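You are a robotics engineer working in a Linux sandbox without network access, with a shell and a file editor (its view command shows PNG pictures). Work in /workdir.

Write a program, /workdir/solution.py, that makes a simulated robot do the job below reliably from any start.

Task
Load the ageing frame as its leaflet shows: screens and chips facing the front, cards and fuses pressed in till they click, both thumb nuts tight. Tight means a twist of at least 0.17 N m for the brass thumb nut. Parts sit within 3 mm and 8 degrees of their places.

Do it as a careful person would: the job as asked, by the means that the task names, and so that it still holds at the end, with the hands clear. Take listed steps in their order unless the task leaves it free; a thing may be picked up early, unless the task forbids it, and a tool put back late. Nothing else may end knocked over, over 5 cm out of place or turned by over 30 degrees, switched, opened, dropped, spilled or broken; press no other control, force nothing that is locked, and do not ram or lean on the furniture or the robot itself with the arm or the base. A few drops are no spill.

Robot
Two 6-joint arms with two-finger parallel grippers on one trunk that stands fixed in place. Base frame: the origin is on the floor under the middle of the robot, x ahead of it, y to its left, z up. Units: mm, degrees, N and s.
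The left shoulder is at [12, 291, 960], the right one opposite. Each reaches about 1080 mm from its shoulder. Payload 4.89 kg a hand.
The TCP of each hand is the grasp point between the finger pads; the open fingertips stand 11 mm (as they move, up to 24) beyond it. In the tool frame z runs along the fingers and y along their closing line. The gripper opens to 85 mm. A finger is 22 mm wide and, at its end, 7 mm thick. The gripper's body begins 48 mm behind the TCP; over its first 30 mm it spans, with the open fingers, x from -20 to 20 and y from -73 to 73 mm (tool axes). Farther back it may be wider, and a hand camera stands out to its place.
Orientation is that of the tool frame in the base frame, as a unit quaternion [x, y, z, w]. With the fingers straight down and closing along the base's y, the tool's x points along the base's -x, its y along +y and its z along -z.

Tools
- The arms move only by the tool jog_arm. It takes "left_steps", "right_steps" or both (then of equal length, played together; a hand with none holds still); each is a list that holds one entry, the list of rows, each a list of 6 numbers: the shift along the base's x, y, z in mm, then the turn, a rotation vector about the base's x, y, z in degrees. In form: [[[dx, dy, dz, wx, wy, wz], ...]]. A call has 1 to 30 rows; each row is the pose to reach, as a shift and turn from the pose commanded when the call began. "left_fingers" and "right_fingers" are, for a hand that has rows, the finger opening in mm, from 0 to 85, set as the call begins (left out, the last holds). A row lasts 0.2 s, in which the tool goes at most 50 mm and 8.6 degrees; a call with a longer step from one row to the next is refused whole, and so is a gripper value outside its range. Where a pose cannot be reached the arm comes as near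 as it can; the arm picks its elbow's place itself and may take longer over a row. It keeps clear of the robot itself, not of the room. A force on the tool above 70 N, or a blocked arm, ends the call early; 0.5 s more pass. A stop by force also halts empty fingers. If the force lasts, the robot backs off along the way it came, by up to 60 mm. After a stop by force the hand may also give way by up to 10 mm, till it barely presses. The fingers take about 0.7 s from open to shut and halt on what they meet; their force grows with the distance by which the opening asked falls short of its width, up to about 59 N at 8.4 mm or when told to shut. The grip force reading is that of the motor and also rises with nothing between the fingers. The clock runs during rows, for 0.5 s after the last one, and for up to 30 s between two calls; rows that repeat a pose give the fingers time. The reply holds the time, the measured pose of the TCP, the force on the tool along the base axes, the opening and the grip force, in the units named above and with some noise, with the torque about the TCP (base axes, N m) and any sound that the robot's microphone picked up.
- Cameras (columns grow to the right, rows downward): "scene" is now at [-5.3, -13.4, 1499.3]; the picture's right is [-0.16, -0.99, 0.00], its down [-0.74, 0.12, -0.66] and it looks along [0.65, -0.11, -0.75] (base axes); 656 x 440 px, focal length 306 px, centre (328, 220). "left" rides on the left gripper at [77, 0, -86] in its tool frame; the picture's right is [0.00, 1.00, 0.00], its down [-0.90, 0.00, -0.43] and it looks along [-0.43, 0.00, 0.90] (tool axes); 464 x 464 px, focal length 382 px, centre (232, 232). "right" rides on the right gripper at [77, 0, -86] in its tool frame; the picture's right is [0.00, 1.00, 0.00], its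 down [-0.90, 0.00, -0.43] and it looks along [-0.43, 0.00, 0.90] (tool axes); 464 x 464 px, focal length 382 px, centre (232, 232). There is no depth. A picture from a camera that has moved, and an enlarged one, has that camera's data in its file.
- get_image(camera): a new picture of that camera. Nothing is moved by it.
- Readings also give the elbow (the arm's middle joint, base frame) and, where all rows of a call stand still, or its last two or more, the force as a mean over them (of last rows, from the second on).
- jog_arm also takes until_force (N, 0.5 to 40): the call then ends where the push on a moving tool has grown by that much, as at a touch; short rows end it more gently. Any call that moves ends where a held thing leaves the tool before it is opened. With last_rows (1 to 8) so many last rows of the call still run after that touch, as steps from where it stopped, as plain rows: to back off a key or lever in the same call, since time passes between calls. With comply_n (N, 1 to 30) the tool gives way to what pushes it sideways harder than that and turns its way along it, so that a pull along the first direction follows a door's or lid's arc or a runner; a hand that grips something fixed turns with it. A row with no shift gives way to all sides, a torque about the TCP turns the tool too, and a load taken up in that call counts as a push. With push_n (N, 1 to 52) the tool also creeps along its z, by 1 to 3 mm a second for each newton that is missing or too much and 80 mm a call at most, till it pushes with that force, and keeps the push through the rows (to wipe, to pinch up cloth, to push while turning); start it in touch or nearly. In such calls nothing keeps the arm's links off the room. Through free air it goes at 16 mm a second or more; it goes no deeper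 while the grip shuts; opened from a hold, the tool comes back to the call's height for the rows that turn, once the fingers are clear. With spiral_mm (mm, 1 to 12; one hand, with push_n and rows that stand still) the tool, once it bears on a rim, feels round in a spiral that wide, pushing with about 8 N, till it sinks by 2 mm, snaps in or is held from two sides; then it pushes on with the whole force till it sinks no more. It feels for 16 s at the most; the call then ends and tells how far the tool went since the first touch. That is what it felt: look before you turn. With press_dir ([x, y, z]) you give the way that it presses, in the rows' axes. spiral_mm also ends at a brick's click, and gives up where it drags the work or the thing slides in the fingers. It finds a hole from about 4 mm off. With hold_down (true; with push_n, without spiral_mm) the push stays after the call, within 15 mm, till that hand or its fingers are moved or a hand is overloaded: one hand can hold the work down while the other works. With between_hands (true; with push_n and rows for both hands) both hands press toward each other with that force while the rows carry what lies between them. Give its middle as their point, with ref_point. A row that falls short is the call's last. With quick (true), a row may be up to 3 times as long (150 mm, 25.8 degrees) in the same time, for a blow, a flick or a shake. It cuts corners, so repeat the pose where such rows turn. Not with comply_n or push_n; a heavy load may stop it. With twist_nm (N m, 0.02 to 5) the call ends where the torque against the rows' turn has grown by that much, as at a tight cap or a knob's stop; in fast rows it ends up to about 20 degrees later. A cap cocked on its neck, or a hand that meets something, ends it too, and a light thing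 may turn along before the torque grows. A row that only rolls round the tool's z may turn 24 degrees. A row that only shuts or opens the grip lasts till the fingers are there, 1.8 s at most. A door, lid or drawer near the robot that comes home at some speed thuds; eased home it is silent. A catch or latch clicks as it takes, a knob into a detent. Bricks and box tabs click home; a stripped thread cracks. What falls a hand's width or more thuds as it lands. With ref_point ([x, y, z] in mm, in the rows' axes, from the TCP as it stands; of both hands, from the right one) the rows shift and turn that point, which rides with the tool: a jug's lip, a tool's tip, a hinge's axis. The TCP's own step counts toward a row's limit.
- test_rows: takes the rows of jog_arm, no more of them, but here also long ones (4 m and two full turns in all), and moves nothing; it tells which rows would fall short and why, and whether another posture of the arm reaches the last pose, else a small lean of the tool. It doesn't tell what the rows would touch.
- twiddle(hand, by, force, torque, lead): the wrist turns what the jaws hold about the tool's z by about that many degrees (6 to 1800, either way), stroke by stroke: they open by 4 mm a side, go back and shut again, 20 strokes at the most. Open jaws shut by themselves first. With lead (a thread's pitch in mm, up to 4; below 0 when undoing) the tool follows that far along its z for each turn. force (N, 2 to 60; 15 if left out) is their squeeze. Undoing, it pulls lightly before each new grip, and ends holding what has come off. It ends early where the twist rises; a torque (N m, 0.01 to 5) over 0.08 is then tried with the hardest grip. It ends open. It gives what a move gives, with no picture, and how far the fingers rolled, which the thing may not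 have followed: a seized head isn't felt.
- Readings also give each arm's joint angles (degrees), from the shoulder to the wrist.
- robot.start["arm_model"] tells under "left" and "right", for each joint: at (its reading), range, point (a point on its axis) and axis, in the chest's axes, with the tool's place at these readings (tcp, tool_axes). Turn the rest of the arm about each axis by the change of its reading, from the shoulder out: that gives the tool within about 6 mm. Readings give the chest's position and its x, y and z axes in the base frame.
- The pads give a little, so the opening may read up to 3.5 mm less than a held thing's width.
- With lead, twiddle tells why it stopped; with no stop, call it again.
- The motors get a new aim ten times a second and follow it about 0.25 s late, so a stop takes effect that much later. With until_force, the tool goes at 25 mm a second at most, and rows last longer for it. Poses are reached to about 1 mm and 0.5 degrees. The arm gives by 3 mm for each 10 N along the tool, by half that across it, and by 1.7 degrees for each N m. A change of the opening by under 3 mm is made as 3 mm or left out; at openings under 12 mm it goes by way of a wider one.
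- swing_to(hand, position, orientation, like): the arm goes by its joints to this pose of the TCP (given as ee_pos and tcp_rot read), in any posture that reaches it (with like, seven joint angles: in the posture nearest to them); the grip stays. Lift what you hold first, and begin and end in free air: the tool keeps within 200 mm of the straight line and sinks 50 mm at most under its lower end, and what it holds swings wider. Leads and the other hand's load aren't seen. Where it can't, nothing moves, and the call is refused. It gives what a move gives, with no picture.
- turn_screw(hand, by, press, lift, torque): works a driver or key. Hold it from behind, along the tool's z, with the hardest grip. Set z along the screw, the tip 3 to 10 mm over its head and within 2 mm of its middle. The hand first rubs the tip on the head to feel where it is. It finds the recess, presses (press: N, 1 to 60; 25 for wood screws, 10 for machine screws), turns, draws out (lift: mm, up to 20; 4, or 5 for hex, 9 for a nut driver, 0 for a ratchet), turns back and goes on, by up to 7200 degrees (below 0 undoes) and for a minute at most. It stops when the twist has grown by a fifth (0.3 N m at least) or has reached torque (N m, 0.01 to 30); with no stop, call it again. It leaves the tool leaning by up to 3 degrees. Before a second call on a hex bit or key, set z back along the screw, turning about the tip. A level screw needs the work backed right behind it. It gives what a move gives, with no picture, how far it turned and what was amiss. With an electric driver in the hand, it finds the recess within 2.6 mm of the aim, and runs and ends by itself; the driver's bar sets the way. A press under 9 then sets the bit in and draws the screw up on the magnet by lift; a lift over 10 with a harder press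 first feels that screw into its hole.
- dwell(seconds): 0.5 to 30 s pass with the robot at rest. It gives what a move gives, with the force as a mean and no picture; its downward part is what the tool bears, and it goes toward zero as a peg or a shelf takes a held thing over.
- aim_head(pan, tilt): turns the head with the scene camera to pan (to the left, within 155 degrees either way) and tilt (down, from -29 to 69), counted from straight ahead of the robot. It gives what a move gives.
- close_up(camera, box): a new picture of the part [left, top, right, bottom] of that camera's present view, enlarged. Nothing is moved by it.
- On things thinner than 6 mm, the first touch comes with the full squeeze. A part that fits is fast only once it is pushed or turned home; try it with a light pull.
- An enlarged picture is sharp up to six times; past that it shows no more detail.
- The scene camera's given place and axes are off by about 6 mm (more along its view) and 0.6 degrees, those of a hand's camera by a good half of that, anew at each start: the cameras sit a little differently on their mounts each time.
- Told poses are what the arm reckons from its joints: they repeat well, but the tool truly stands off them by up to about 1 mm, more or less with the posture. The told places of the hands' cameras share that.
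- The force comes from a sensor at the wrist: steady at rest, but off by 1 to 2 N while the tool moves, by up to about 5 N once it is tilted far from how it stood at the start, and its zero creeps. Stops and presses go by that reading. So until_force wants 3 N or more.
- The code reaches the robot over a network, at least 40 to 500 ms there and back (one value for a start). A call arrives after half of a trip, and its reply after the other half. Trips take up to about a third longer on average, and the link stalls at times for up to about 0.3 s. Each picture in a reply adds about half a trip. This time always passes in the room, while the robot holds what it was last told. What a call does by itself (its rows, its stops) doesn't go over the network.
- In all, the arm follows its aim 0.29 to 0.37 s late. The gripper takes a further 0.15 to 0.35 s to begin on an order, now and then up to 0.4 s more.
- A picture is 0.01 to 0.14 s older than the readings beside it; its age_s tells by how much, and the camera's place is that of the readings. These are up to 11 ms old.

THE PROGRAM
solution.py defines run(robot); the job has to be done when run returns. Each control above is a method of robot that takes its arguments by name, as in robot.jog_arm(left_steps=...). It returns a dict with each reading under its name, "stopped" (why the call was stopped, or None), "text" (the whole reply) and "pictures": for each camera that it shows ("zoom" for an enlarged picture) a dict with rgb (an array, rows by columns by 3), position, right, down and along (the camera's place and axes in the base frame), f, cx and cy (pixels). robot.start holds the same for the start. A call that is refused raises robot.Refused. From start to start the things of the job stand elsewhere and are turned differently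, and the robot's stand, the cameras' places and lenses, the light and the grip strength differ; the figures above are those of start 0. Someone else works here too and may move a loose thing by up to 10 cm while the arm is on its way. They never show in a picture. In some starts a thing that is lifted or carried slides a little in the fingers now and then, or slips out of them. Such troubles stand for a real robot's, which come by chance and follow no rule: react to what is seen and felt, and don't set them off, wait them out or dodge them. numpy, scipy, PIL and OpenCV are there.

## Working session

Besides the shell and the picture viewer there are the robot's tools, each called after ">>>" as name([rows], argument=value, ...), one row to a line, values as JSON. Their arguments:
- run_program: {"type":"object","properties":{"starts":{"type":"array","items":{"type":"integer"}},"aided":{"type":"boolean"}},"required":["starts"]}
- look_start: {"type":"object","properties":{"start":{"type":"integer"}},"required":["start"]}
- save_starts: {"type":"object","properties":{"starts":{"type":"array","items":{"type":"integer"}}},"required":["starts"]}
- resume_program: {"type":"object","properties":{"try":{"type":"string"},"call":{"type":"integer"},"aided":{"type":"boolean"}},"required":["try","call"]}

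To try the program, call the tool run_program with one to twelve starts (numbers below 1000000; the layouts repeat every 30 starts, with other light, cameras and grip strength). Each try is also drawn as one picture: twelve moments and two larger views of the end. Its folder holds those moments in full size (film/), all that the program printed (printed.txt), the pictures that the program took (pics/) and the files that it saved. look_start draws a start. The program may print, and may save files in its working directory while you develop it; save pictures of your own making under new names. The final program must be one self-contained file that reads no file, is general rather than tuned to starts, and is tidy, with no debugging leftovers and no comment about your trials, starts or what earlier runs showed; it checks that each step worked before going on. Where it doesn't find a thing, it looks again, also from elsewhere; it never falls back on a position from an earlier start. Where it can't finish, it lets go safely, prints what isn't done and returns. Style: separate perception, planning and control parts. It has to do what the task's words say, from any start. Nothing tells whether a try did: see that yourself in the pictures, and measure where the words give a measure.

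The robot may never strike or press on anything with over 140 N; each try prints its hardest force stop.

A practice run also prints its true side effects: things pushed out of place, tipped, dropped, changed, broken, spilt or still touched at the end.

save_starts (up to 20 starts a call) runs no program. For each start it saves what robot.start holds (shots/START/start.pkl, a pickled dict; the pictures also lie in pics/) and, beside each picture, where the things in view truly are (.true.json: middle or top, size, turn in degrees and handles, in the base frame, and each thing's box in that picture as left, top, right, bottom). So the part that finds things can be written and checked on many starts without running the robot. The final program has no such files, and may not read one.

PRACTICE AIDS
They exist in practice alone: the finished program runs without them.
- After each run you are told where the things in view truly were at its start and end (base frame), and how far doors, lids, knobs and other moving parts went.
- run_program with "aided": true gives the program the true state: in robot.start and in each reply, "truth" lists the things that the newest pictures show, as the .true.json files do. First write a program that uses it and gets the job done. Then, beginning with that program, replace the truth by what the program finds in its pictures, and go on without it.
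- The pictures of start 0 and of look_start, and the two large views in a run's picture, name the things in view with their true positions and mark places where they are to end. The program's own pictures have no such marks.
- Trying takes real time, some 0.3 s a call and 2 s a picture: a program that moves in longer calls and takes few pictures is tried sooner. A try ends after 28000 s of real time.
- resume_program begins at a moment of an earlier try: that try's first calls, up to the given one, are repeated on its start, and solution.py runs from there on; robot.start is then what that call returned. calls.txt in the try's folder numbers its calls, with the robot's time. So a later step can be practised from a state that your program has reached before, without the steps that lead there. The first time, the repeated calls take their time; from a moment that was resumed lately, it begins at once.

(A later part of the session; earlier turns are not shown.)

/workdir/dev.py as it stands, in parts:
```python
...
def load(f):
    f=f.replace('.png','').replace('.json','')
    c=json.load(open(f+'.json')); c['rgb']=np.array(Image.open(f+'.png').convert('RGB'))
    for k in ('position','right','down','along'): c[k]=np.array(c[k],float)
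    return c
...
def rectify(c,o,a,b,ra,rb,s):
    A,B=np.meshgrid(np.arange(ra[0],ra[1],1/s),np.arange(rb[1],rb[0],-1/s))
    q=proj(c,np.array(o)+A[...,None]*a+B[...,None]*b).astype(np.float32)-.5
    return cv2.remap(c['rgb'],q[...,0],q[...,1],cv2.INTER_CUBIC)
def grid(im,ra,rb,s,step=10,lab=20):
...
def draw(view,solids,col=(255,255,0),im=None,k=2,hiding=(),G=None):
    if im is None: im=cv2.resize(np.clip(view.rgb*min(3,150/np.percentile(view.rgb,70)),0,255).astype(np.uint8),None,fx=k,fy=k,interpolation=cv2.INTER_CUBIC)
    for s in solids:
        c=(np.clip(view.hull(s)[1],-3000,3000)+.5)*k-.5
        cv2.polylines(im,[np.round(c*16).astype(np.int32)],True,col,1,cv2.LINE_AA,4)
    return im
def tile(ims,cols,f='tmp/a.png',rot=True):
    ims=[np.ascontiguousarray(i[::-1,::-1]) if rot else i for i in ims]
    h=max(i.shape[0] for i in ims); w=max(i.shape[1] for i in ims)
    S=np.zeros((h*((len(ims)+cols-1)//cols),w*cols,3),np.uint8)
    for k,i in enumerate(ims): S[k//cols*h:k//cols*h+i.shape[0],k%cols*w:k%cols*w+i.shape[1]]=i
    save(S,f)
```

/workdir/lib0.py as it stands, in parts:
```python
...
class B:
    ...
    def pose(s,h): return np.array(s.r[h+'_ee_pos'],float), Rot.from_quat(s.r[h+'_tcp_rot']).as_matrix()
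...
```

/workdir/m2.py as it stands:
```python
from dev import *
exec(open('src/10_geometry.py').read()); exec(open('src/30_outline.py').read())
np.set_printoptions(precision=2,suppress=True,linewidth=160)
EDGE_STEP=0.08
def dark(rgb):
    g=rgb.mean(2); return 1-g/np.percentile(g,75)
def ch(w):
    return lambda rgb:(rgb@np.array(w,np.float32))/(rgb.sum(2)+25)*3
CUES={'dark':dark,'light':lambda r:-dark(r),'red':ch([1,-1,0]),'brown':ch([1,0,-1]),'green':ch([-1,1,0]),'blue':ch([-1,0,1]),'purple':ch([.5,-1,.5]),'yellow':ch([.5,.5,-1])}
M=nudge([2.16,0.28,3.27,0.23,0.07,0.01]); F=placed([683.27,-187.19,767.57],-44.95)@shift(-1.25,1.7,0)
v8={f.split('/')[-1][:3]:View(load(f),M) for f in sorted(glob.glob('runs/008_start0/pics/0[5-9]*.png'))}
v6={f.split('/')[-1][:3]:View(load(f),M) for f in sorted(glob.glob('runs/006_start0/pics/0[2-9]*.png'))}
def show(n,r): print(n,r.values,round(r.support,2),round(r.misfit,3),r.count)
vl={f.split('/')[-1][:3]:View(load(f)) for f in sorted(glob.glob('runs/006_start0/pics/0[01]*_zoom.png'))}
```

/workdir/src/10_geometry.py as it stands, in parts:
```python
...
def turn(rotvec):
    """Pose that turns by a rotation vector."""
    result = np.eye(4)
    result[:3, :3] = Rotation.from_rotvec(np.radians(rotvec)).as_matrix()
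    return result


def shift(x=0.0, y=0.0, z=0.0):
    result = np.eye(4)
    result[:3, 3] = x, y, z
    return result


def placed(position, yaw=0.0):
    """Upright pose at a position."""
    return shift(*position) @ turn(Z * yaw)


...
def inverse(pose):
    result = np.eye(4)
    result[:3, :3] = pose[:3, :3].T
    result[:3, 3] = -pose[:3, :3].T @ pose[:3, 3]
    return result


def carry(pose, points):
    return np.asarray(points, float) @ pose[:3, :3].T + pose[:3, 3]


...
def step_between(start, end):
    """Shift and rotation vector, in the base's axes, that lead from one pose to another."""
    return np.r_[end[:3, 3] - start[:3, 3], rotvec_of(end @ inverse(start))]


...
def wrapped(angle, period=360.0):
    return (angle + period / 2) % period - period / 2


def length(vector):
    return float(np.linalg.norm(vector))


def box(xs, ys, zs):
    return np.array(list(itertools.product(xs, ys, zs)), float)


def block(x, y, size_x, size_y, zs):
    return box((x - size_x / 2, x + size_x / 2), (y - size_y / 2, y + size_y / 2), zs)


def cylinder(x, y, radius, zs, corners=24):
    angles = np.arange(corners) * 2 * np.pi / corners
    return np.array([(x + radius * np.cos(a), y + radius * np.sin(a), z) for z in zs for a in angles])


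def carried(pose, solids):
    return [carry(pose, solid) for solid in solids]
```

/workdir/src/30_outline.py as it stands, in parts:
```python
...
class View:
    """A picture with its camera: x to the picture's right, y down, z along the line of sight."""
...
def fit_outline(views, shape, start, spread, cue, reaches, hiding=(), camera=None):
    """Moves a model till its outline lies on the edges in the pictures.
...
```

View /workdir/tmp/a.png

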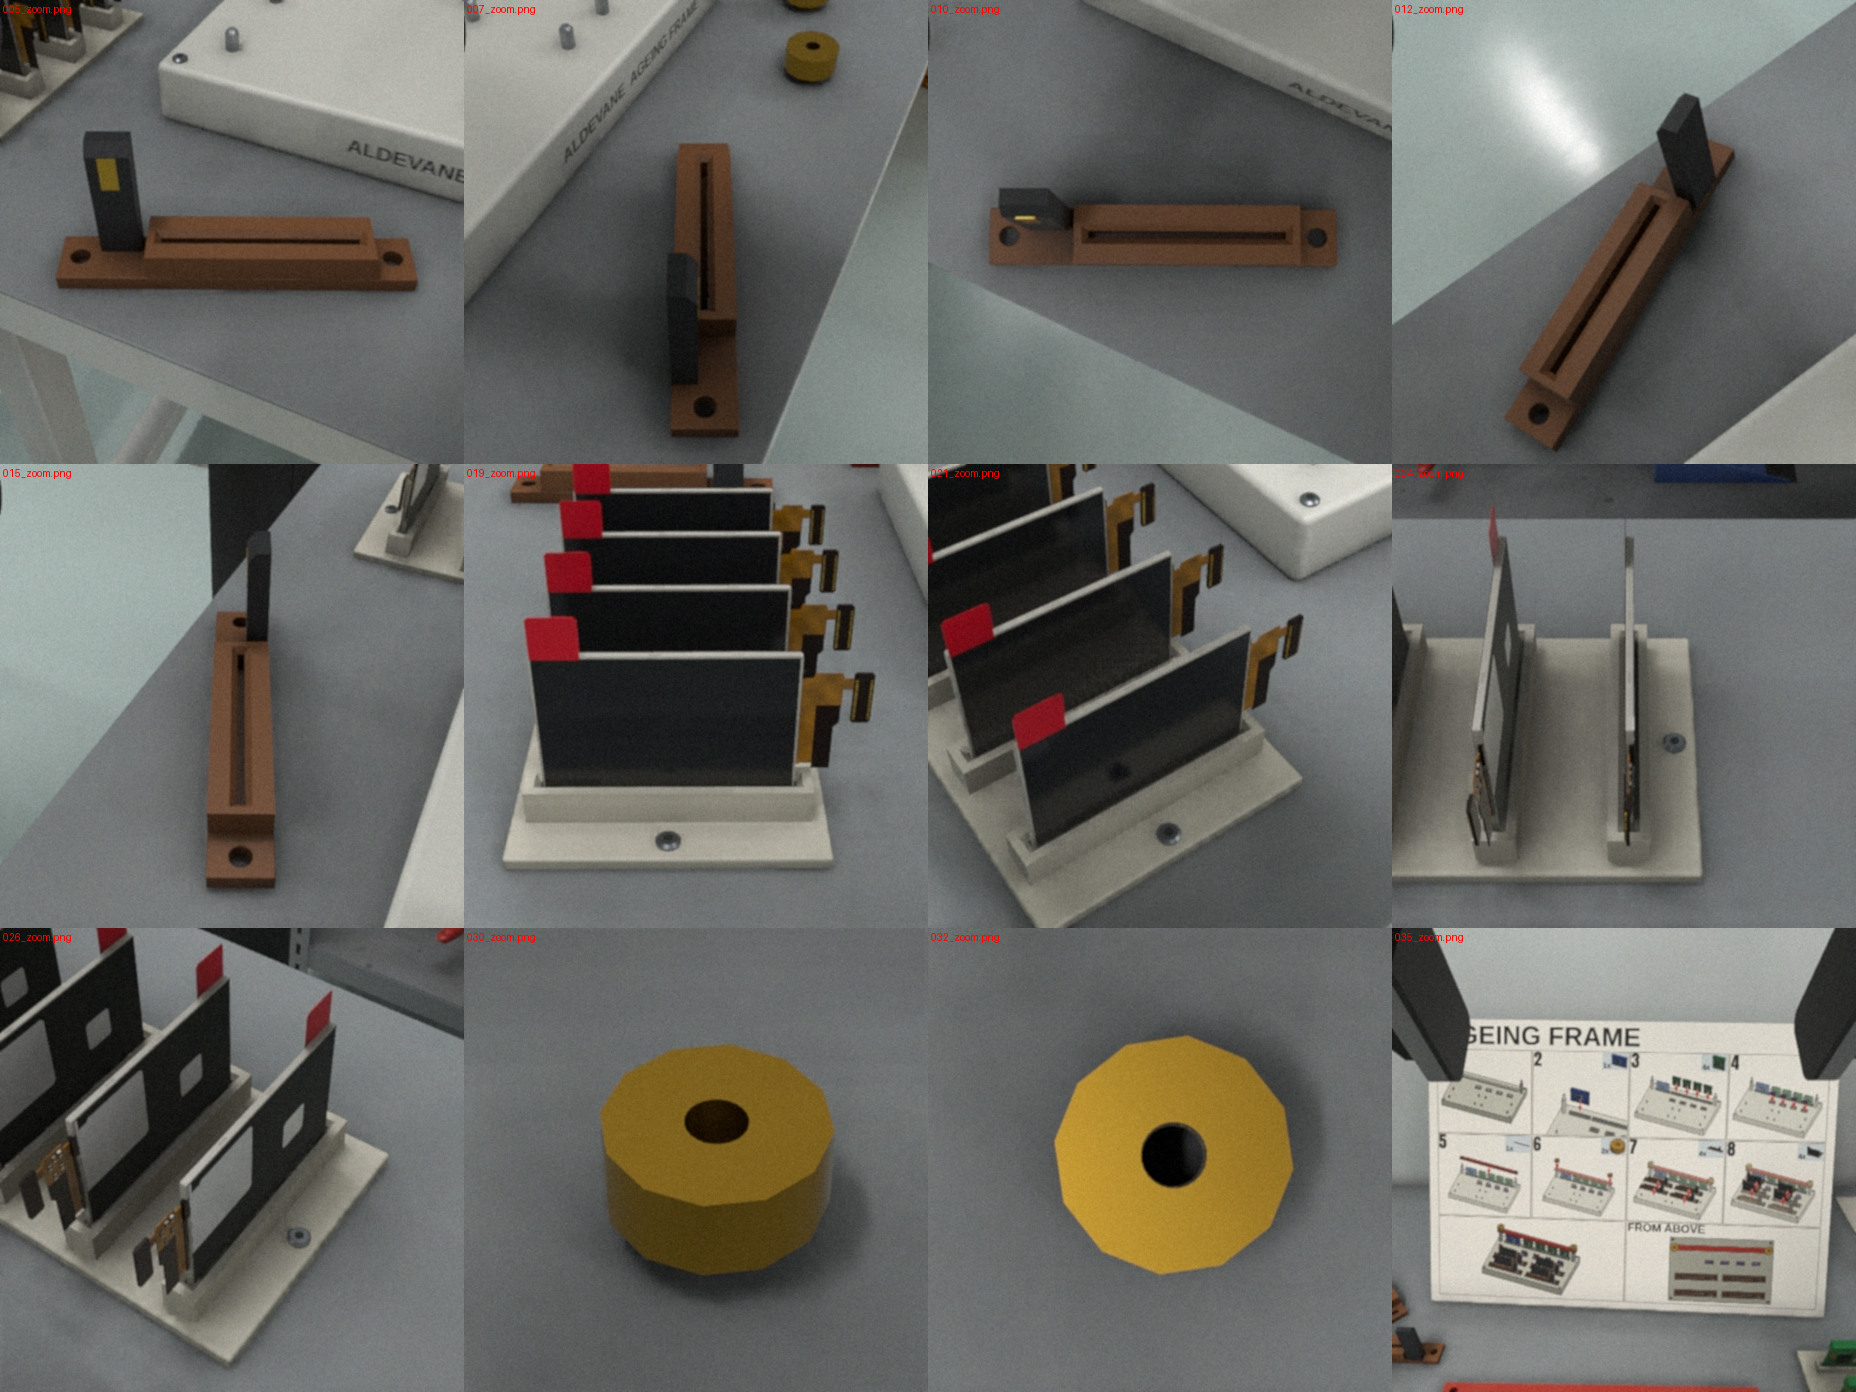

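```bash
cd /workdir; cat >> m2.py <<'EOF'
v9={f.split('/')[-1][:3]:View(load(f),M) for f in sorted(glob.glob('runs/009_start0/pics/0*_zoom.png'))}
EOF
cat > m3.py <<'EOF'
from m2 import *
cv=[v9[k] for k in ('005','007','010','012','015')]
def P(g): return placed([g[0],g[1],740],g[2])
post=lambda g:carried(P(g),[box((35,49),(-10,-2),(5,52))])
g0=[517,-243,160]
sh=lambda g:carried(P(g),[block(0,0,g[3],g[4],(0,g[5])),box((g[6],g[7]),(-g[4]/2,g[4]/2),(g[5]-1,g[8]))])
r=fit_outline(cv,sh,g0+[122,20,5,-48,30,15],[3]*9,'brown',(4,3,2,1,1),hiding=post(g0));show('cradle',r); g=r.values; S=sh(g)
sh2=lambda h:carried(P(g),[box(h[:2],h[2:4],(5,h[4]))])
r=fit_outline(cv,sh2,[35,49,-10,-2,52],[3]*5,'dark',(3,2,1,1),hiding=S);show('post',r); S+=sh2(r.values)
S+=carried(P(g),[cylinder(u,0,3.4,(g[5],g[5]+.01)) for u in (-54,54)]+[box((-43,25),(-3,3),(g[8],g[8]+.01))])
sh=lambda g:carried(placed([g[0],g[1],740],g[5]),[cylinder(0,0,g[2],(g[3],g[4]),14)])
r=fit_outline([v9['030'],v9['032'],v9['007']],sh,[607,-329,12,2,14,-52],[3,3,3,3,3,10],'yellow',(3,2,1,1));show('nut',r); S+=sh(r.values)
D=placed([423,-120,744],-45)
sh=lambda h:carried(D,[box(h[:2],(h[2],h[2]+.1),h[3:5])])
r=fit_outline([v9['019'],v9['021'],v9['026']],sh,[-42,-30,-1,48,60],[3]*5,'red',(4,3,2,1,1));show('tab',r); S+=sh(r.values)
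print(carry(inverse(F),D[:3,3]))
a=grid(rectify({**load('runs/009_start0/pics/019_zoom'),'position':v9['019'].eye,'right':v9['019'].pose[:3,0],'down':v9['019'].pose[:3,1],'along':v9['019'].pose[:3,2]},D[:3,3]-V,U,Z,(-52,52),(-12,66),9),(-52,52),(-12,66),9,5,10)
b=grid(rectify({**load('runs/009_start0/pics/010_zoom'),'position':v9['010'].eye,'right':v9['010'].pose[:3,0],'down':v9['010'].pose[:3,1],'along':v9['010'].pose[:3,2]},carry(P(g),[0,0,g[8]]),P(g)[:3,0],P(g)[:3,1],(-55,49),(-14,14),9),(-55,49),(-14,14),9,5,10)
rot=lambda i:np.ascontiguousarray(i[::-1,::-1])
c=np.vstack([np.hstack([rot(draw(v9[k],S,k=1)) for k in ks]) for ks in (('005','007'),('015','030'))])
ab=np.vstack([a,np.clip(b*1.8,0,255).astype(np.uint8)])
tile([ab,c],2,rot=False)
EOF
python3 m3.py
```

```text
cradle [ 516.01 -242.81  159.79  122.01   19.86    5.18  -46.05   29.71   15.97] 0.99 0.177 824
post [32.8  46.66 -9.95 -2.48 51.96] 0.79 0.07 168
nut [ 606.93 -328.25   11.94    4.39   14.57  -53.79] 0.97 0.124 414
tab [-42.27 -30.11  -2.22  47.95  59.86] 1.0 0.086 93
[-230.42 -138.03  -23.57]
```

View /workdir/tmp/a.png

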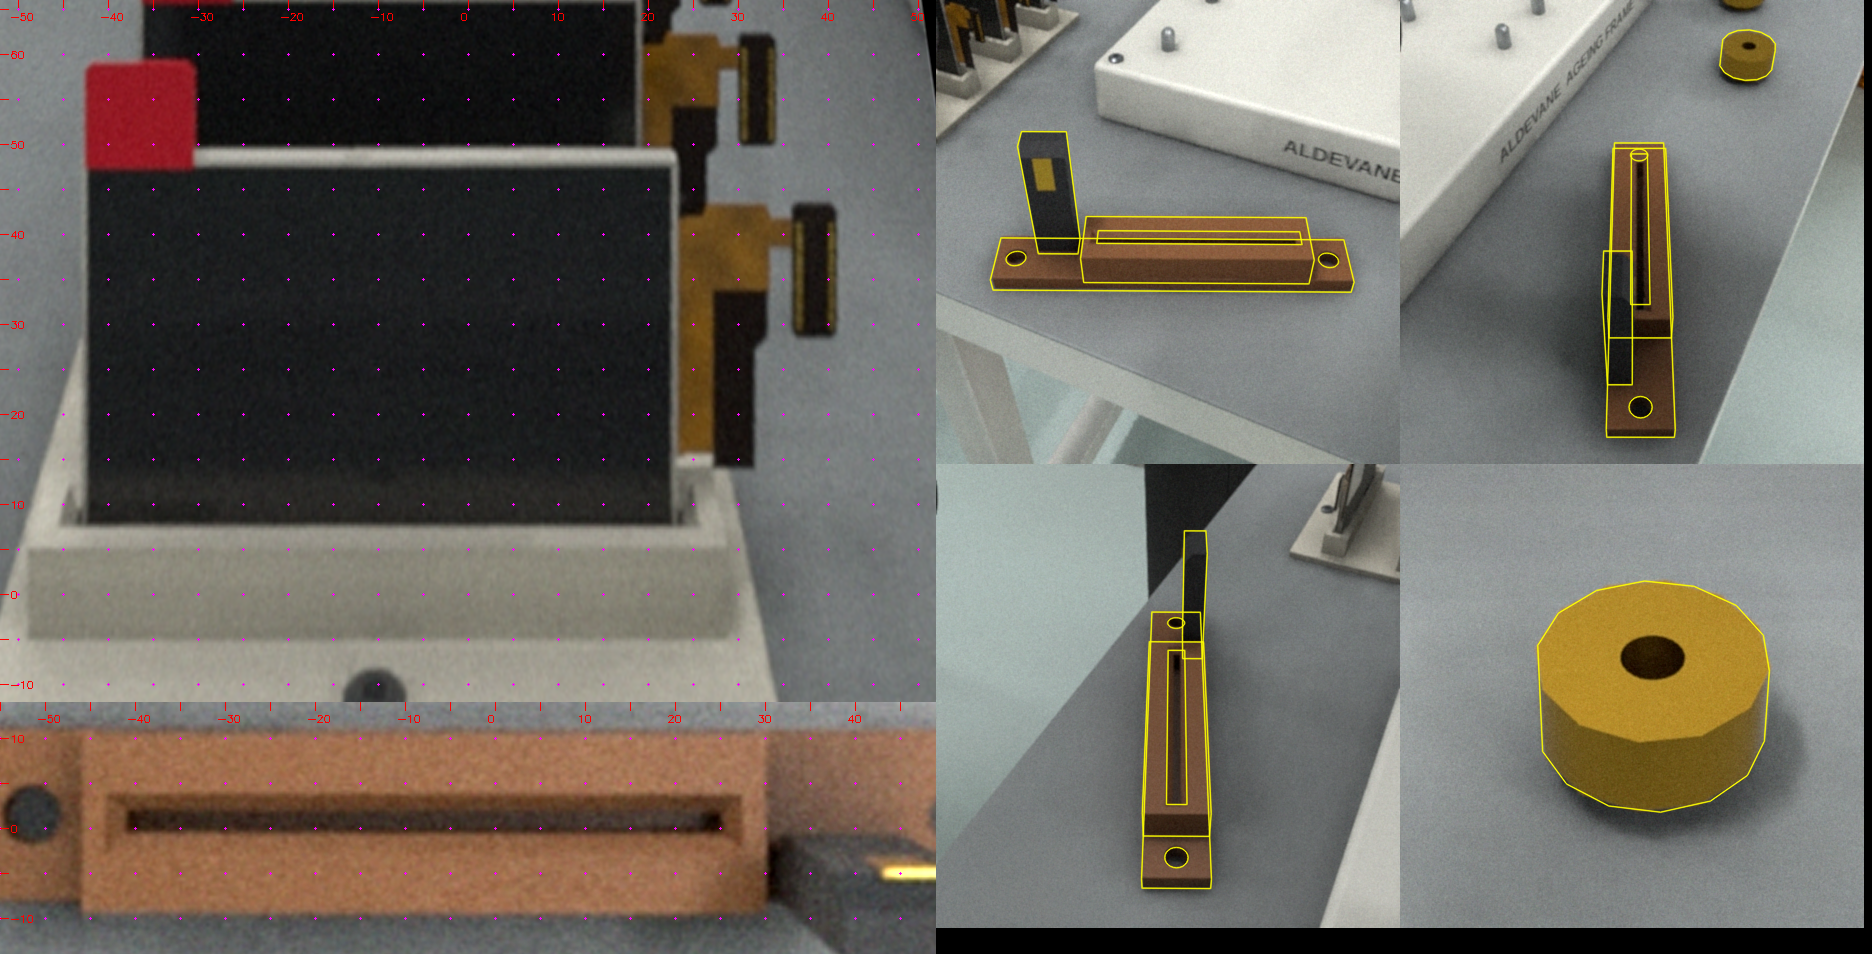

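```bash
cd /workdir
cat > src/20_kit.py <<'EOF'
# ======================================================================================================
# The kit and the gripper
# ======================================================================================================
# A part's origin is the middle of its underside as it stands in the frame: x to the right, y to the back.
# The frame's origin is the middle of its top face.

BENCH_HEIGHT = 740.0
FRAME_HEIGHT = 28.0
FRAME_HALF = (146.0, 93.0)
CARD_ROW, FUSE_ROW = 63.3, 23.2
PATTERN_COLUMN = -87.75
CHANNEL_COLUMNS = (-31.8, 12.2, 56.2, 100.2)
SOCKET_HEIGHT = 7.7
STUD_COLUMNS = (-133.0, 133.0)
STUD_SHOULDER, STUD_TOP = 42.0, 61.0
CRADLE_PLACES = ((68.0, -21.0), (-68.0, -21.0), (68.0, -69.0), (-68.0, -69.0))
PEG_OFFSET, PEG_HEIGHT = 54.0, 8.0
CRADLE_SLOT_X, CRADLE_SLOT_FLOOR, CRADLE_TOP = -8.0, 5.0, 16.0
RACK_FLOOR = 4.0

SOCKETS = ([block(PATTERN_COLUMN, CARD_ROW, 59.6, 9.0, (0, SOCKET_HEIGHT))]
           + [block(x, CARD_ROW, 41.4, 9.0, (0, SOCKET_HEIGHT)) for x in CHANNEL_COLUMNS]
           + [block(x, FUSE_ROW, 24.0, 11.5, (0, SOCKET_HEIGHT)) for x in CHANNEL_COLUMNS])
STUDS = ([block(x, CARD_ROW, 12, 12, (0, STUD_SHOULDER)) for x in STUD_COLUMNS]
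         + [block(x, CARD_ROW, 6, 6, (0, STUD_TOP)) for x in STUD_COLUMNS])
PEGS = [block(x + side * PEG_OFFSET, y, 6, 6, (0, PEG_HEIGHT)) for x, y in CRADLE_PLACES for side in (-1, 1)]
FRAME_BODY = block(0, 0, 2 * FRAME_HALF[0], 2 * FRAME_HALF[1], (-FRAME_HEIGHT, 0))

FUSE_RACK = [block(0, 0, 30, 140, (0, RACK_FLOOR))] + [block(0, y, 26, 13, (0, 11.5)) for y in (-51, -17, 17, 51)]
CARD_RACK = [block(0, 0, 64, 172, (0, RACK_FLOOR))] + [block(0, 34 * k, 42 if k else 60, 9, (0, 12))
                                                      for k in range(-2, 3)]
DISPLAY_RACK = [block(0, 0, 80, 136, (0, RACK_FLOOR))] + [block(0, y, 76, 10, (0, 14)) for y in (-51, -17, 17, 51)]


class Kind:
    """A kind of part. coloured: its solids that show the cue's colour; plain: its other solids."""

    def __init__(self, name, cue, count, coloured, plain=(), bulk=None, period=360.0):
        self.name, self.cue, self.count, self.period = name, cue, count, period
        self.coloured, self.plain = list(coloured), list(plain)
        self.bulk = bulk or self.coloured + self.plain
        corners = np.concatenate(self.coloured)
        self.middle = (corners.min(0) + corners.max(0)) / 2
        self.height = float(np.concatenate(self.bulk)[:, 2].max())


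def card_solids(width):
    return [block(0, 0, width, 8, (34, 44)), block(0, 0, width, 2, (0, 34))]


PATTERN_CARD = Kind("blue pattern card", "blue", 1, card_solids(52.0), period=180.0)
DRIVER_CARD = Kind("green driver card", "green", 4, card_solids(34.0), period=180.0)
FUSE = Kind("fuse", "purple", 4, [block(0, 0, 19, 5, (7, 19))],
            [block(x, 0, 5.2, 0.8, (0, 7)) for x in (-4.6, 4.6)], period=180.0)
BAR = Kind("clamp bar", "red", 1, [block(0, 0, 286, 16, (0, 8))], period=180.0)
NUT = Kind("thumb nut", "brass", 2, [cylinder(0, 0, 11.9, (4, 14), 14)], bulk=[block(0, 0, 22, 22, (0, 14))],
           period=360.0 / 14)
CRADLE = Kind("cradle", "brown", 4, [block(0, 0, 122, 20, (0, 5)), box((-46, 30), (-10, 10), (4, CRADLE_TOP))],
              [box((33, 47), (-10, -2.5), (5, 52))])
DISPLAY = Kind("display", "red", 4, [box((-32.8, -20.7), (-1.3, -1.1), (48, 60))],
               [block(0, 0, 65.6, 2.3, (0, 48.5)), box((32.8, 50.5), (-1, 1), (14, 43))])
KINDS = (PATTERN_CARD, DRIVER_CARD, FUSE, BAR, NUT, CRADLE, DISPLAY)

FINGERS_DOWN = turn(Y * 180.0)
CAMERA_ON_TOOL = shift(77.0, 0, -86.0) @ turn(Y * -25.5) @ turn(Z * 90.0)
WIDE_OPEN = 85.0


def tip_reach(opening):
    """How far the fingertips stand beyond the TCP."""
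    return float(np.interp(opening, (0, 20, 30, 40, 60, 85), (24, 24, 23.4, 22.5, 19, 11)))


def finger_solids(opening):
    tip, inner = tip_reach(opening), opening / 2
    return [box((-half, half), (side * (inner + near), side * (inner + far)), (tip - back, tip - front))
            for side in (-1, 1)
            for half, near, far, front, back in ((11, 0, 7.5, 0, 38), (7.5, 7, 14, 5, 40), (14, 0, 31, 38, 56))]


def hand_solids(opening):
    """Boxes round the fingers, their links, the gripper's body, its camera and the wrist, in the tool's frame."""
    tip = tip_reach(opening)
    links = min(opening / 2 + 46, 76)
    return finger_solids(opening) + [
        block(0, 0, 39, 2 * links, (tip - 74, tip - 54)), block(0, 0, 39, 2 * max(links, 66), (-100, tip - 74)),
        block(0, 0, 78, 78, (-200, -82)), block(0, 0, 100, 100, (-300, -200)),
        box((-58, -30), (-20, 20), (-108, -68)), box((36, 102), (-15, 15), (-125, -82))]
EOF
cat > src/50_kinematics.py <<'EOF'
# ======================================================================================================
# Planning
# ======================================================================================================

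class Chain:
    """An arm's kinematics, from the model that the robot gives at its start."""

    ELBOW_RESERVE, END_RESERVE = 9.0, 7.0

    def __init__(self, start, side):
        model = start["arm_model"][side]
        chest = np.eye(4)
        chest[:3, :3], chest[:3, 3] = np.array(start["chest axes"]).T, start["chest position"]
        self.used = [k for k, (low, high) in enumerate(model["range"]) if high > low]
        self.home = np.array(model["at"])[self.used]
        self.limits = np.array(model["range"])[self.used]
        self.points = carry(chest, np.array(model["point"])[self.used])
        self.axes = np.array(model["axis"])[self.used] @ chest[:3, :3].T
        self.axes /= np.linalg.norm(self.axes, axis=1, keepdims=True)
        self.crosses = [np.cross(np.eye(3), axis) for axis in self.axes]
        tool = shift(*model["tcp"])
        tool[:3, :3] = Rotation.from_matrix(np.array(model["tool_axes"]).T).as_matrix()
        self.tool = chest @ tool

    def forward(self, joints):
        """The tool's pose, and each joint's point and axis."""
        pose, link, points, axes = np.eye(4), np.eye(4), [], []
        for point, axis, cross, angle in zip(self.points, self.axes, self.crosses, np.radians(joints - self.home)):
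            points.append(pose[:3, :3] @ point + pose[:3, 3])
            axes.append(pose[:3, :3] @ axis)
            link[:3, :3] = np.eye(3) + np.sin(angle) * cross + (1 - np.cos(angle)) * cross @ cross
            link[:3, 3] = point - link[:3, :3] @ point
            pose = pose @ link
        return pose @ self.tool, np.array(points), np.array(axes)

    def bearing(self, point):
        return float(np.degrees(np.arctan2(*(point - self.points[0])[1::-1])))

    def solve(self, target):
        """Joint angles for a pose in the arm's usual posture, or None if it isn't comfortably in reach."""
        wrist = carry(target, (0, 0, -242))
        if length(wrist - self.points[0]) > 960:
            return None
        joints = self.home.copy()
        joints[0] += self.axes[0, 2] * (self.bearing(wrist) - self.bearing(self.tool[:3, 3]))
        joints[5] += (inverse(self.forward(joints)[0]) @ target)[:2, :2].ravel() @ (0, 0, 0, 0)
        relative = inverse(self.forward(joints)[0]) @ target
        roll = np.degrees(np.arctan2(relative[1, 0] - relative[0, 1], relative[0, 0] + relative[1, 1]))
        joints[5] += roll * np.sign(self.axes[5] @ self.tool[:3, 2])
        for _ in range(30):
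            pose, points, axes = self.forward(joints)
            miss = step_between(pose, target) * (1, 1, 1, 4, 4, 4)
            if length(miss) < 0.3:
                joints[5] = wrapped(joints[5])
                room = np.minimum(joints - self.limits[:, 0], self.limits[:, 1] - joints)
                usual = joints[2] > self.limits[2, 0] + self.ELBOW_RESERVE and 20 < joints[4] < 160
                return joints if usual and room.min() > self.END_RESERVE else None
            slopes = np.hstack([np.radians(np.cross(axes, pose[:3, 3] - points)), 4 * axes]).T
            change = np.linalg.solve(slopes.T @ slopes + 0.003 * np.eye(6), slopes.T @ miss)
            joints += change * min(1.0, 25 / np.abs(change).max())
            joints[2] = max(joints[2], 3.0)
        return None


def box_frames(solids):
    """Middles, axes and half sizes of boxes that are given by their corners."""
    corners = np.array(solids)
    edges = corners[:, [4, 2, 1]] - corners[:, :1]
    sizes = np.linalg.norm(edges, axis=2)
    return corners.mean(1), edges / sizes[..., None], sizes / 2


def clearance(first, second, enough=40.0):
    """Smallest gap between two sets of boxes, by their separating axes; below 0 where they overlap."""
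    if not len(first) or not len(second):
        return enough
    (middle_a, axes_a, half_a), (middle_b, axes_b, half_b) = box_frames(first), box_frames(second)
    corners_a, corners_b = np.array(first), np.array(second)
    apart = np.maximum(corners_a.min(1)[:, None] - corners_b.max(1), corners_b.min(1) - corners_a.max(1)[:, None])
    a, b = np.nonzero(apart.max(2) < enough)
    if not len(a):
        return enough
    crossed = np.cross(axes_a[a][:, :, None], axes_b[b][:, None]).reshape(-1, 9, 3)
    sizes = np.linalg.norm(crossed, axis=2, keepdims=True)
    axes = np.concatenate([axes_a[a], axes_b[b], np.where(sizes > 0.05, crossed / np.maximum(sizes, 0.05), Z)], 1)
    gaps = np.abs(np.einsum("nkc,nc->nk", axes, middle_a[a] - middle_b[b]))
    for box_axes, half in ((axes_a[a], half_a[a]), (axes_b[b], half_b[b])):
        gaps -= np.einsum("nkj,nj->nk", np.abs(np.einsum("nkc,njc->nkj", axes, box_axes)), half)
    return float(min(gaps.max(1).min(), enough))
EOF
sed -i '/ravel() @ (0, 0, 0, 0)/d' src/50_kinematics.py
cat > m4.py <<'EOF'
import pickle,time
for f in ('10_geometry','20_kit','50_kinematics'): exec(open(f'src/{f}.py').read())
np.set_printoptions(precision=1,suppress=True,linewidth=160)
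s=pickle.load(open('shots/21/start.pkl','rb'))
c=Chain(s,'right')
print(CAMERA_ON_TOOL.round(2))
t=time.time()
for p in ([1050,-192],[1026,-216],[1002,-240],[978,-264],[954,-288]):
  for head,name in ((-45,'face cam under'),(135,'face cam top'),(45,'edge')):
    for l in range(0,75,5):
        T=placed([*p,776],head)@FINGERS_DOWN@turn(Y*(l if head==135 else -l))@shift(0,0,-24)
        q=c.solve(T)
        if q is not None: print(p,name,l,q); break
    else: print(p,name,None)
print(time.time()-t)
F=placed([683.6+106,-185.1+35.4,767.6],-45)
for n,p in dict(stud=(133,63.3,55),ch4=(100,63.3,32),bar=(0,63.3,44),barpick=(0,140,-26)).items():
    for dz in (0,30,60):
        print(n,dz,c.solve(F@placed(p,0)@shift(0,0,dz)@FINGERS_DOWN@shift(0,0,-24)))
EOF
python3 m4.py
```

```text
[[  0.   -0.9  -0.4  77. ]
 [  1.    0.    0.    0. ]
 [  0.   -0.4   0.9 -86. ]
 [  0.    0.    0.    1. ]]
[1050, -192] face cam under None
[1050, -192] face cam top None
[1050, -192] edge 30 [ -0.   79.3  20.9 122.5  69.3 -40.9]
[1026, -216] face cam under 35 [ 11.5  82.8  15.3 119.2 118.6  51.1]
[1026, -216] face cam top 35 [  11.5   82.8   15.2  119.2  118.6 -128.9]
[1026, -216] edge 20 [  0.4  78.4  18.1 111.   76.1 -42.9]
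[1002, -240] face cam under 20 [  7.1  77.3  19.9 109.8 105.7  50.3]
[1002, -240] face cam top 20 [   7.1   77.3   19.8  109.8  105.7 -129.7]
[1002, -240] edge 15 [ -0.2  73.7  25.7 110.2  79.4 -44.2]
[978, -264] face cam under 5 [ 2.4 78.4 13.  94.8 93.7 47.3]
[978, -264] face cam top 5 [   2.4   78.5   12.9   94.8   93.7 -132.7]
[978, -264] edge 5 [  0.4  75.6  18.9  98.   86.5 -44.6]
[954, -288] face cam under 0 [-0.1 72.2 24.9 97.  90.  44.9]
[954, -288] face cam top 0 [  -0.1   72.2   24.8   97.    90.  -135.1]
[954, -288] edge 0 [ -0.1  72.2  24.8  97.   90.  -45.1]
0.5220177173614502
stud 0 [ 5.7 68.3 25.8 94.1 90.  50.7]
stud 30 [ 5.7 68.  22.1 90.1 90.  50.7]
stud 60 [ 5.7 68.4 16.8 85.3 90.  50.7]
ch4 0 [  7.4  64.8  36.2 101.   90.   52.4]
ch4 30 [ 7.4 63.7 34.  97.7 90.  52.4]
ch4 60 [ 7.4 62.9 31.2 94.1 90.  52.4]
bar 0 [ 12.9  55.9  52.  107.9  90.   57.9]
bar 30 [ 12.9  54.5  50.2 104.7  90.   57.9]
bar 60 [ 12.9  53.3  48.  101.2  90.   57.9]
barpick 0 [15.5 74.8 24.5 99.3 90.  60.5]
barpick 30 [15.5 73.5 22.8 96.3 90.  60.5]
barpick 60 [15.5 72.6 20.3 92.8 90.  60.5]
```

```bash
cd /workdir; cat > m5.py <<'EOF'
from dev import *
def balance(rgb):
    s=rgb[::4,::4].reshape(-1,3); m=s.mean(1)
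    for lim in (.25,.12):
        g=np.ones(3) if lim==.25 else gain
        t=s*g; k=(np.ptp(t,axis=1)<lim*(m+10))&(m>40)&(m<235)
        mean=s[k].mean(0); gain=mean.mean()/mean
    return gain
res={}
gs=[]
for i in range(22):
    for cam in ('left','right','scene'):
        c=load(f'shots/{i}/pics/000_{cam}'); rgb=cv2.GaussianBlur(c['rgb'].astype(np.float32),(0,0),.8)
        g=balance(rgb); gs.append(g); rgb=rgb*g
        a=rgb[...,0]-(rgb[...,1]+rgb[...,2])/2; b=(rgb[...,1]-rgb[...,2])*.866
        hue=np.degrees(np.arctan2(b,a)); sat=np.hypot(a,b)/(rgb.max(2)+8)
        for t in json.load(open(f'shots/{i}/pics/000_{cam}.true.json'))['things']:
            if 'box' not in t or cam=='scene': continue
            l,tp,r,bt=t['box']; h=hue[tp:bt,l:r].ravel(); s=sat[tp:bt,l:r].ravel(); v=rgb[tp:bt,l:r].max(2).ravel()
            h0={'bro':21,'red':2,'gre':135,'pur':-85,'bur':-5,'blu':-138}.get(t['name'][:3])
            if h0 is None: continue
            k=(s>.25)&(abs(h-h0)<(15 if abs(h0)<50 else 40))
            if k.sum()>25: res.setdefault(t['name'],[]).append((np.median(h[k]),np.percentile(s[k],70),np.median(v[k])))
np.set_printoptions(precision=2,suppress=True)
for k,v in res.items(): print(k,len(v),np.percentile(v,[0,10,50,90,100],axis=0).T.round(2).tolist())
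print(np.percentile(gs,[0,50,100],axis=0))
for f in ('runs/009_start0/pics/030_zoom','runs/006_start0/pics/022_zoom','runs/009_start0/pics/019_zoom','runs/003_start0/pics/009_zoom'):
    rgb=cv2.GaussianBlur(load(f)['rgb'].astype(np.float32),(0,0),.8); rgb*=balance(rgb)
    a=rgb[...,0]-(rgb[...,1]+rgb[...,2])/2; b=(rgb[...,1]-rgb[...,2])*.866
    hue=np.degrees(np.arctan2(b,a)); sat=np.hypot(a,b)/(rgb.max(2)+8)
    h,e=np.histogram(hue[sat>.35],np.arange(-180,181,5)); print([(int(x),int(n)) for x,n in zip(e,h) if n>60])
EOF
python3 m5.py
```

```text
brown module cradle 98 [[18.67, 19.9, 20.68, 21.79, 22.75], [0.33, 0.38, 0.41, 0.44, 0.45], [52.7, 67.21, 86.2, 109.72, 130.05]]
burn-in display 35 [[-3.19, -1.95, 1.14, 2.8, 3.51], [0.32, 0.36, 0.45, 0.52, 0.61], [73.28, 76.91, 96.21, 118.59, 138.56]]
red clamp bar 44 [[3.47, 3.68, 3.98, 4.51, 4.91], [0.64, 0.65, 0.66, 0.67, 0.68], [97.63, 120.22, 140.49, 174.46, 194.28]]
purple blade fuse 88 [[-88.78, -87.15, -85.33, -84.13, -82.45], [0.39, 0.4, 0.43, 0.48, 0.5], [85.3, 95.29, 107.94, 134.03, 165.38]]
green driver card 65 [[128.84, 131.33, 134.2, 136.32, 137.3], [0.35, 0.45, 0.47, 0.49, 0.5], [30.73, 52.29, 70.05, 88.36, 113.21]]
[[0.91 0.95 0.94]
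 [1.03 0.97 1.01]
 [1.13 0.99 1.13]]
[(20, 123), (25, 629), (30, 864), (35, 2580), (40, 38988)]
[(-160, 77), (-145, 578), (-140, 7551), (-135, 638), (0, 1517), (5, 120), (15, 106), (30, 263), (35, 276), (40, 85), (120, 122), (125, 935), (130, 3850), (135, 10978), (140, 1320), (155, 65)]
[(-10, 3823), (-5, 3546), (0, 160), (15, 311), (20, 3384), (25, 276), (30, 2730), (35, 3210), (40, 531)]
[(-140, 463), (-95, 77), (-90, 474), (-5, 160), (0, 4467), (5, 221), (15, 168), (20, 7413), (30, 62), (35, 217), (40, 1508), (45, 538), (135, 754)]
```

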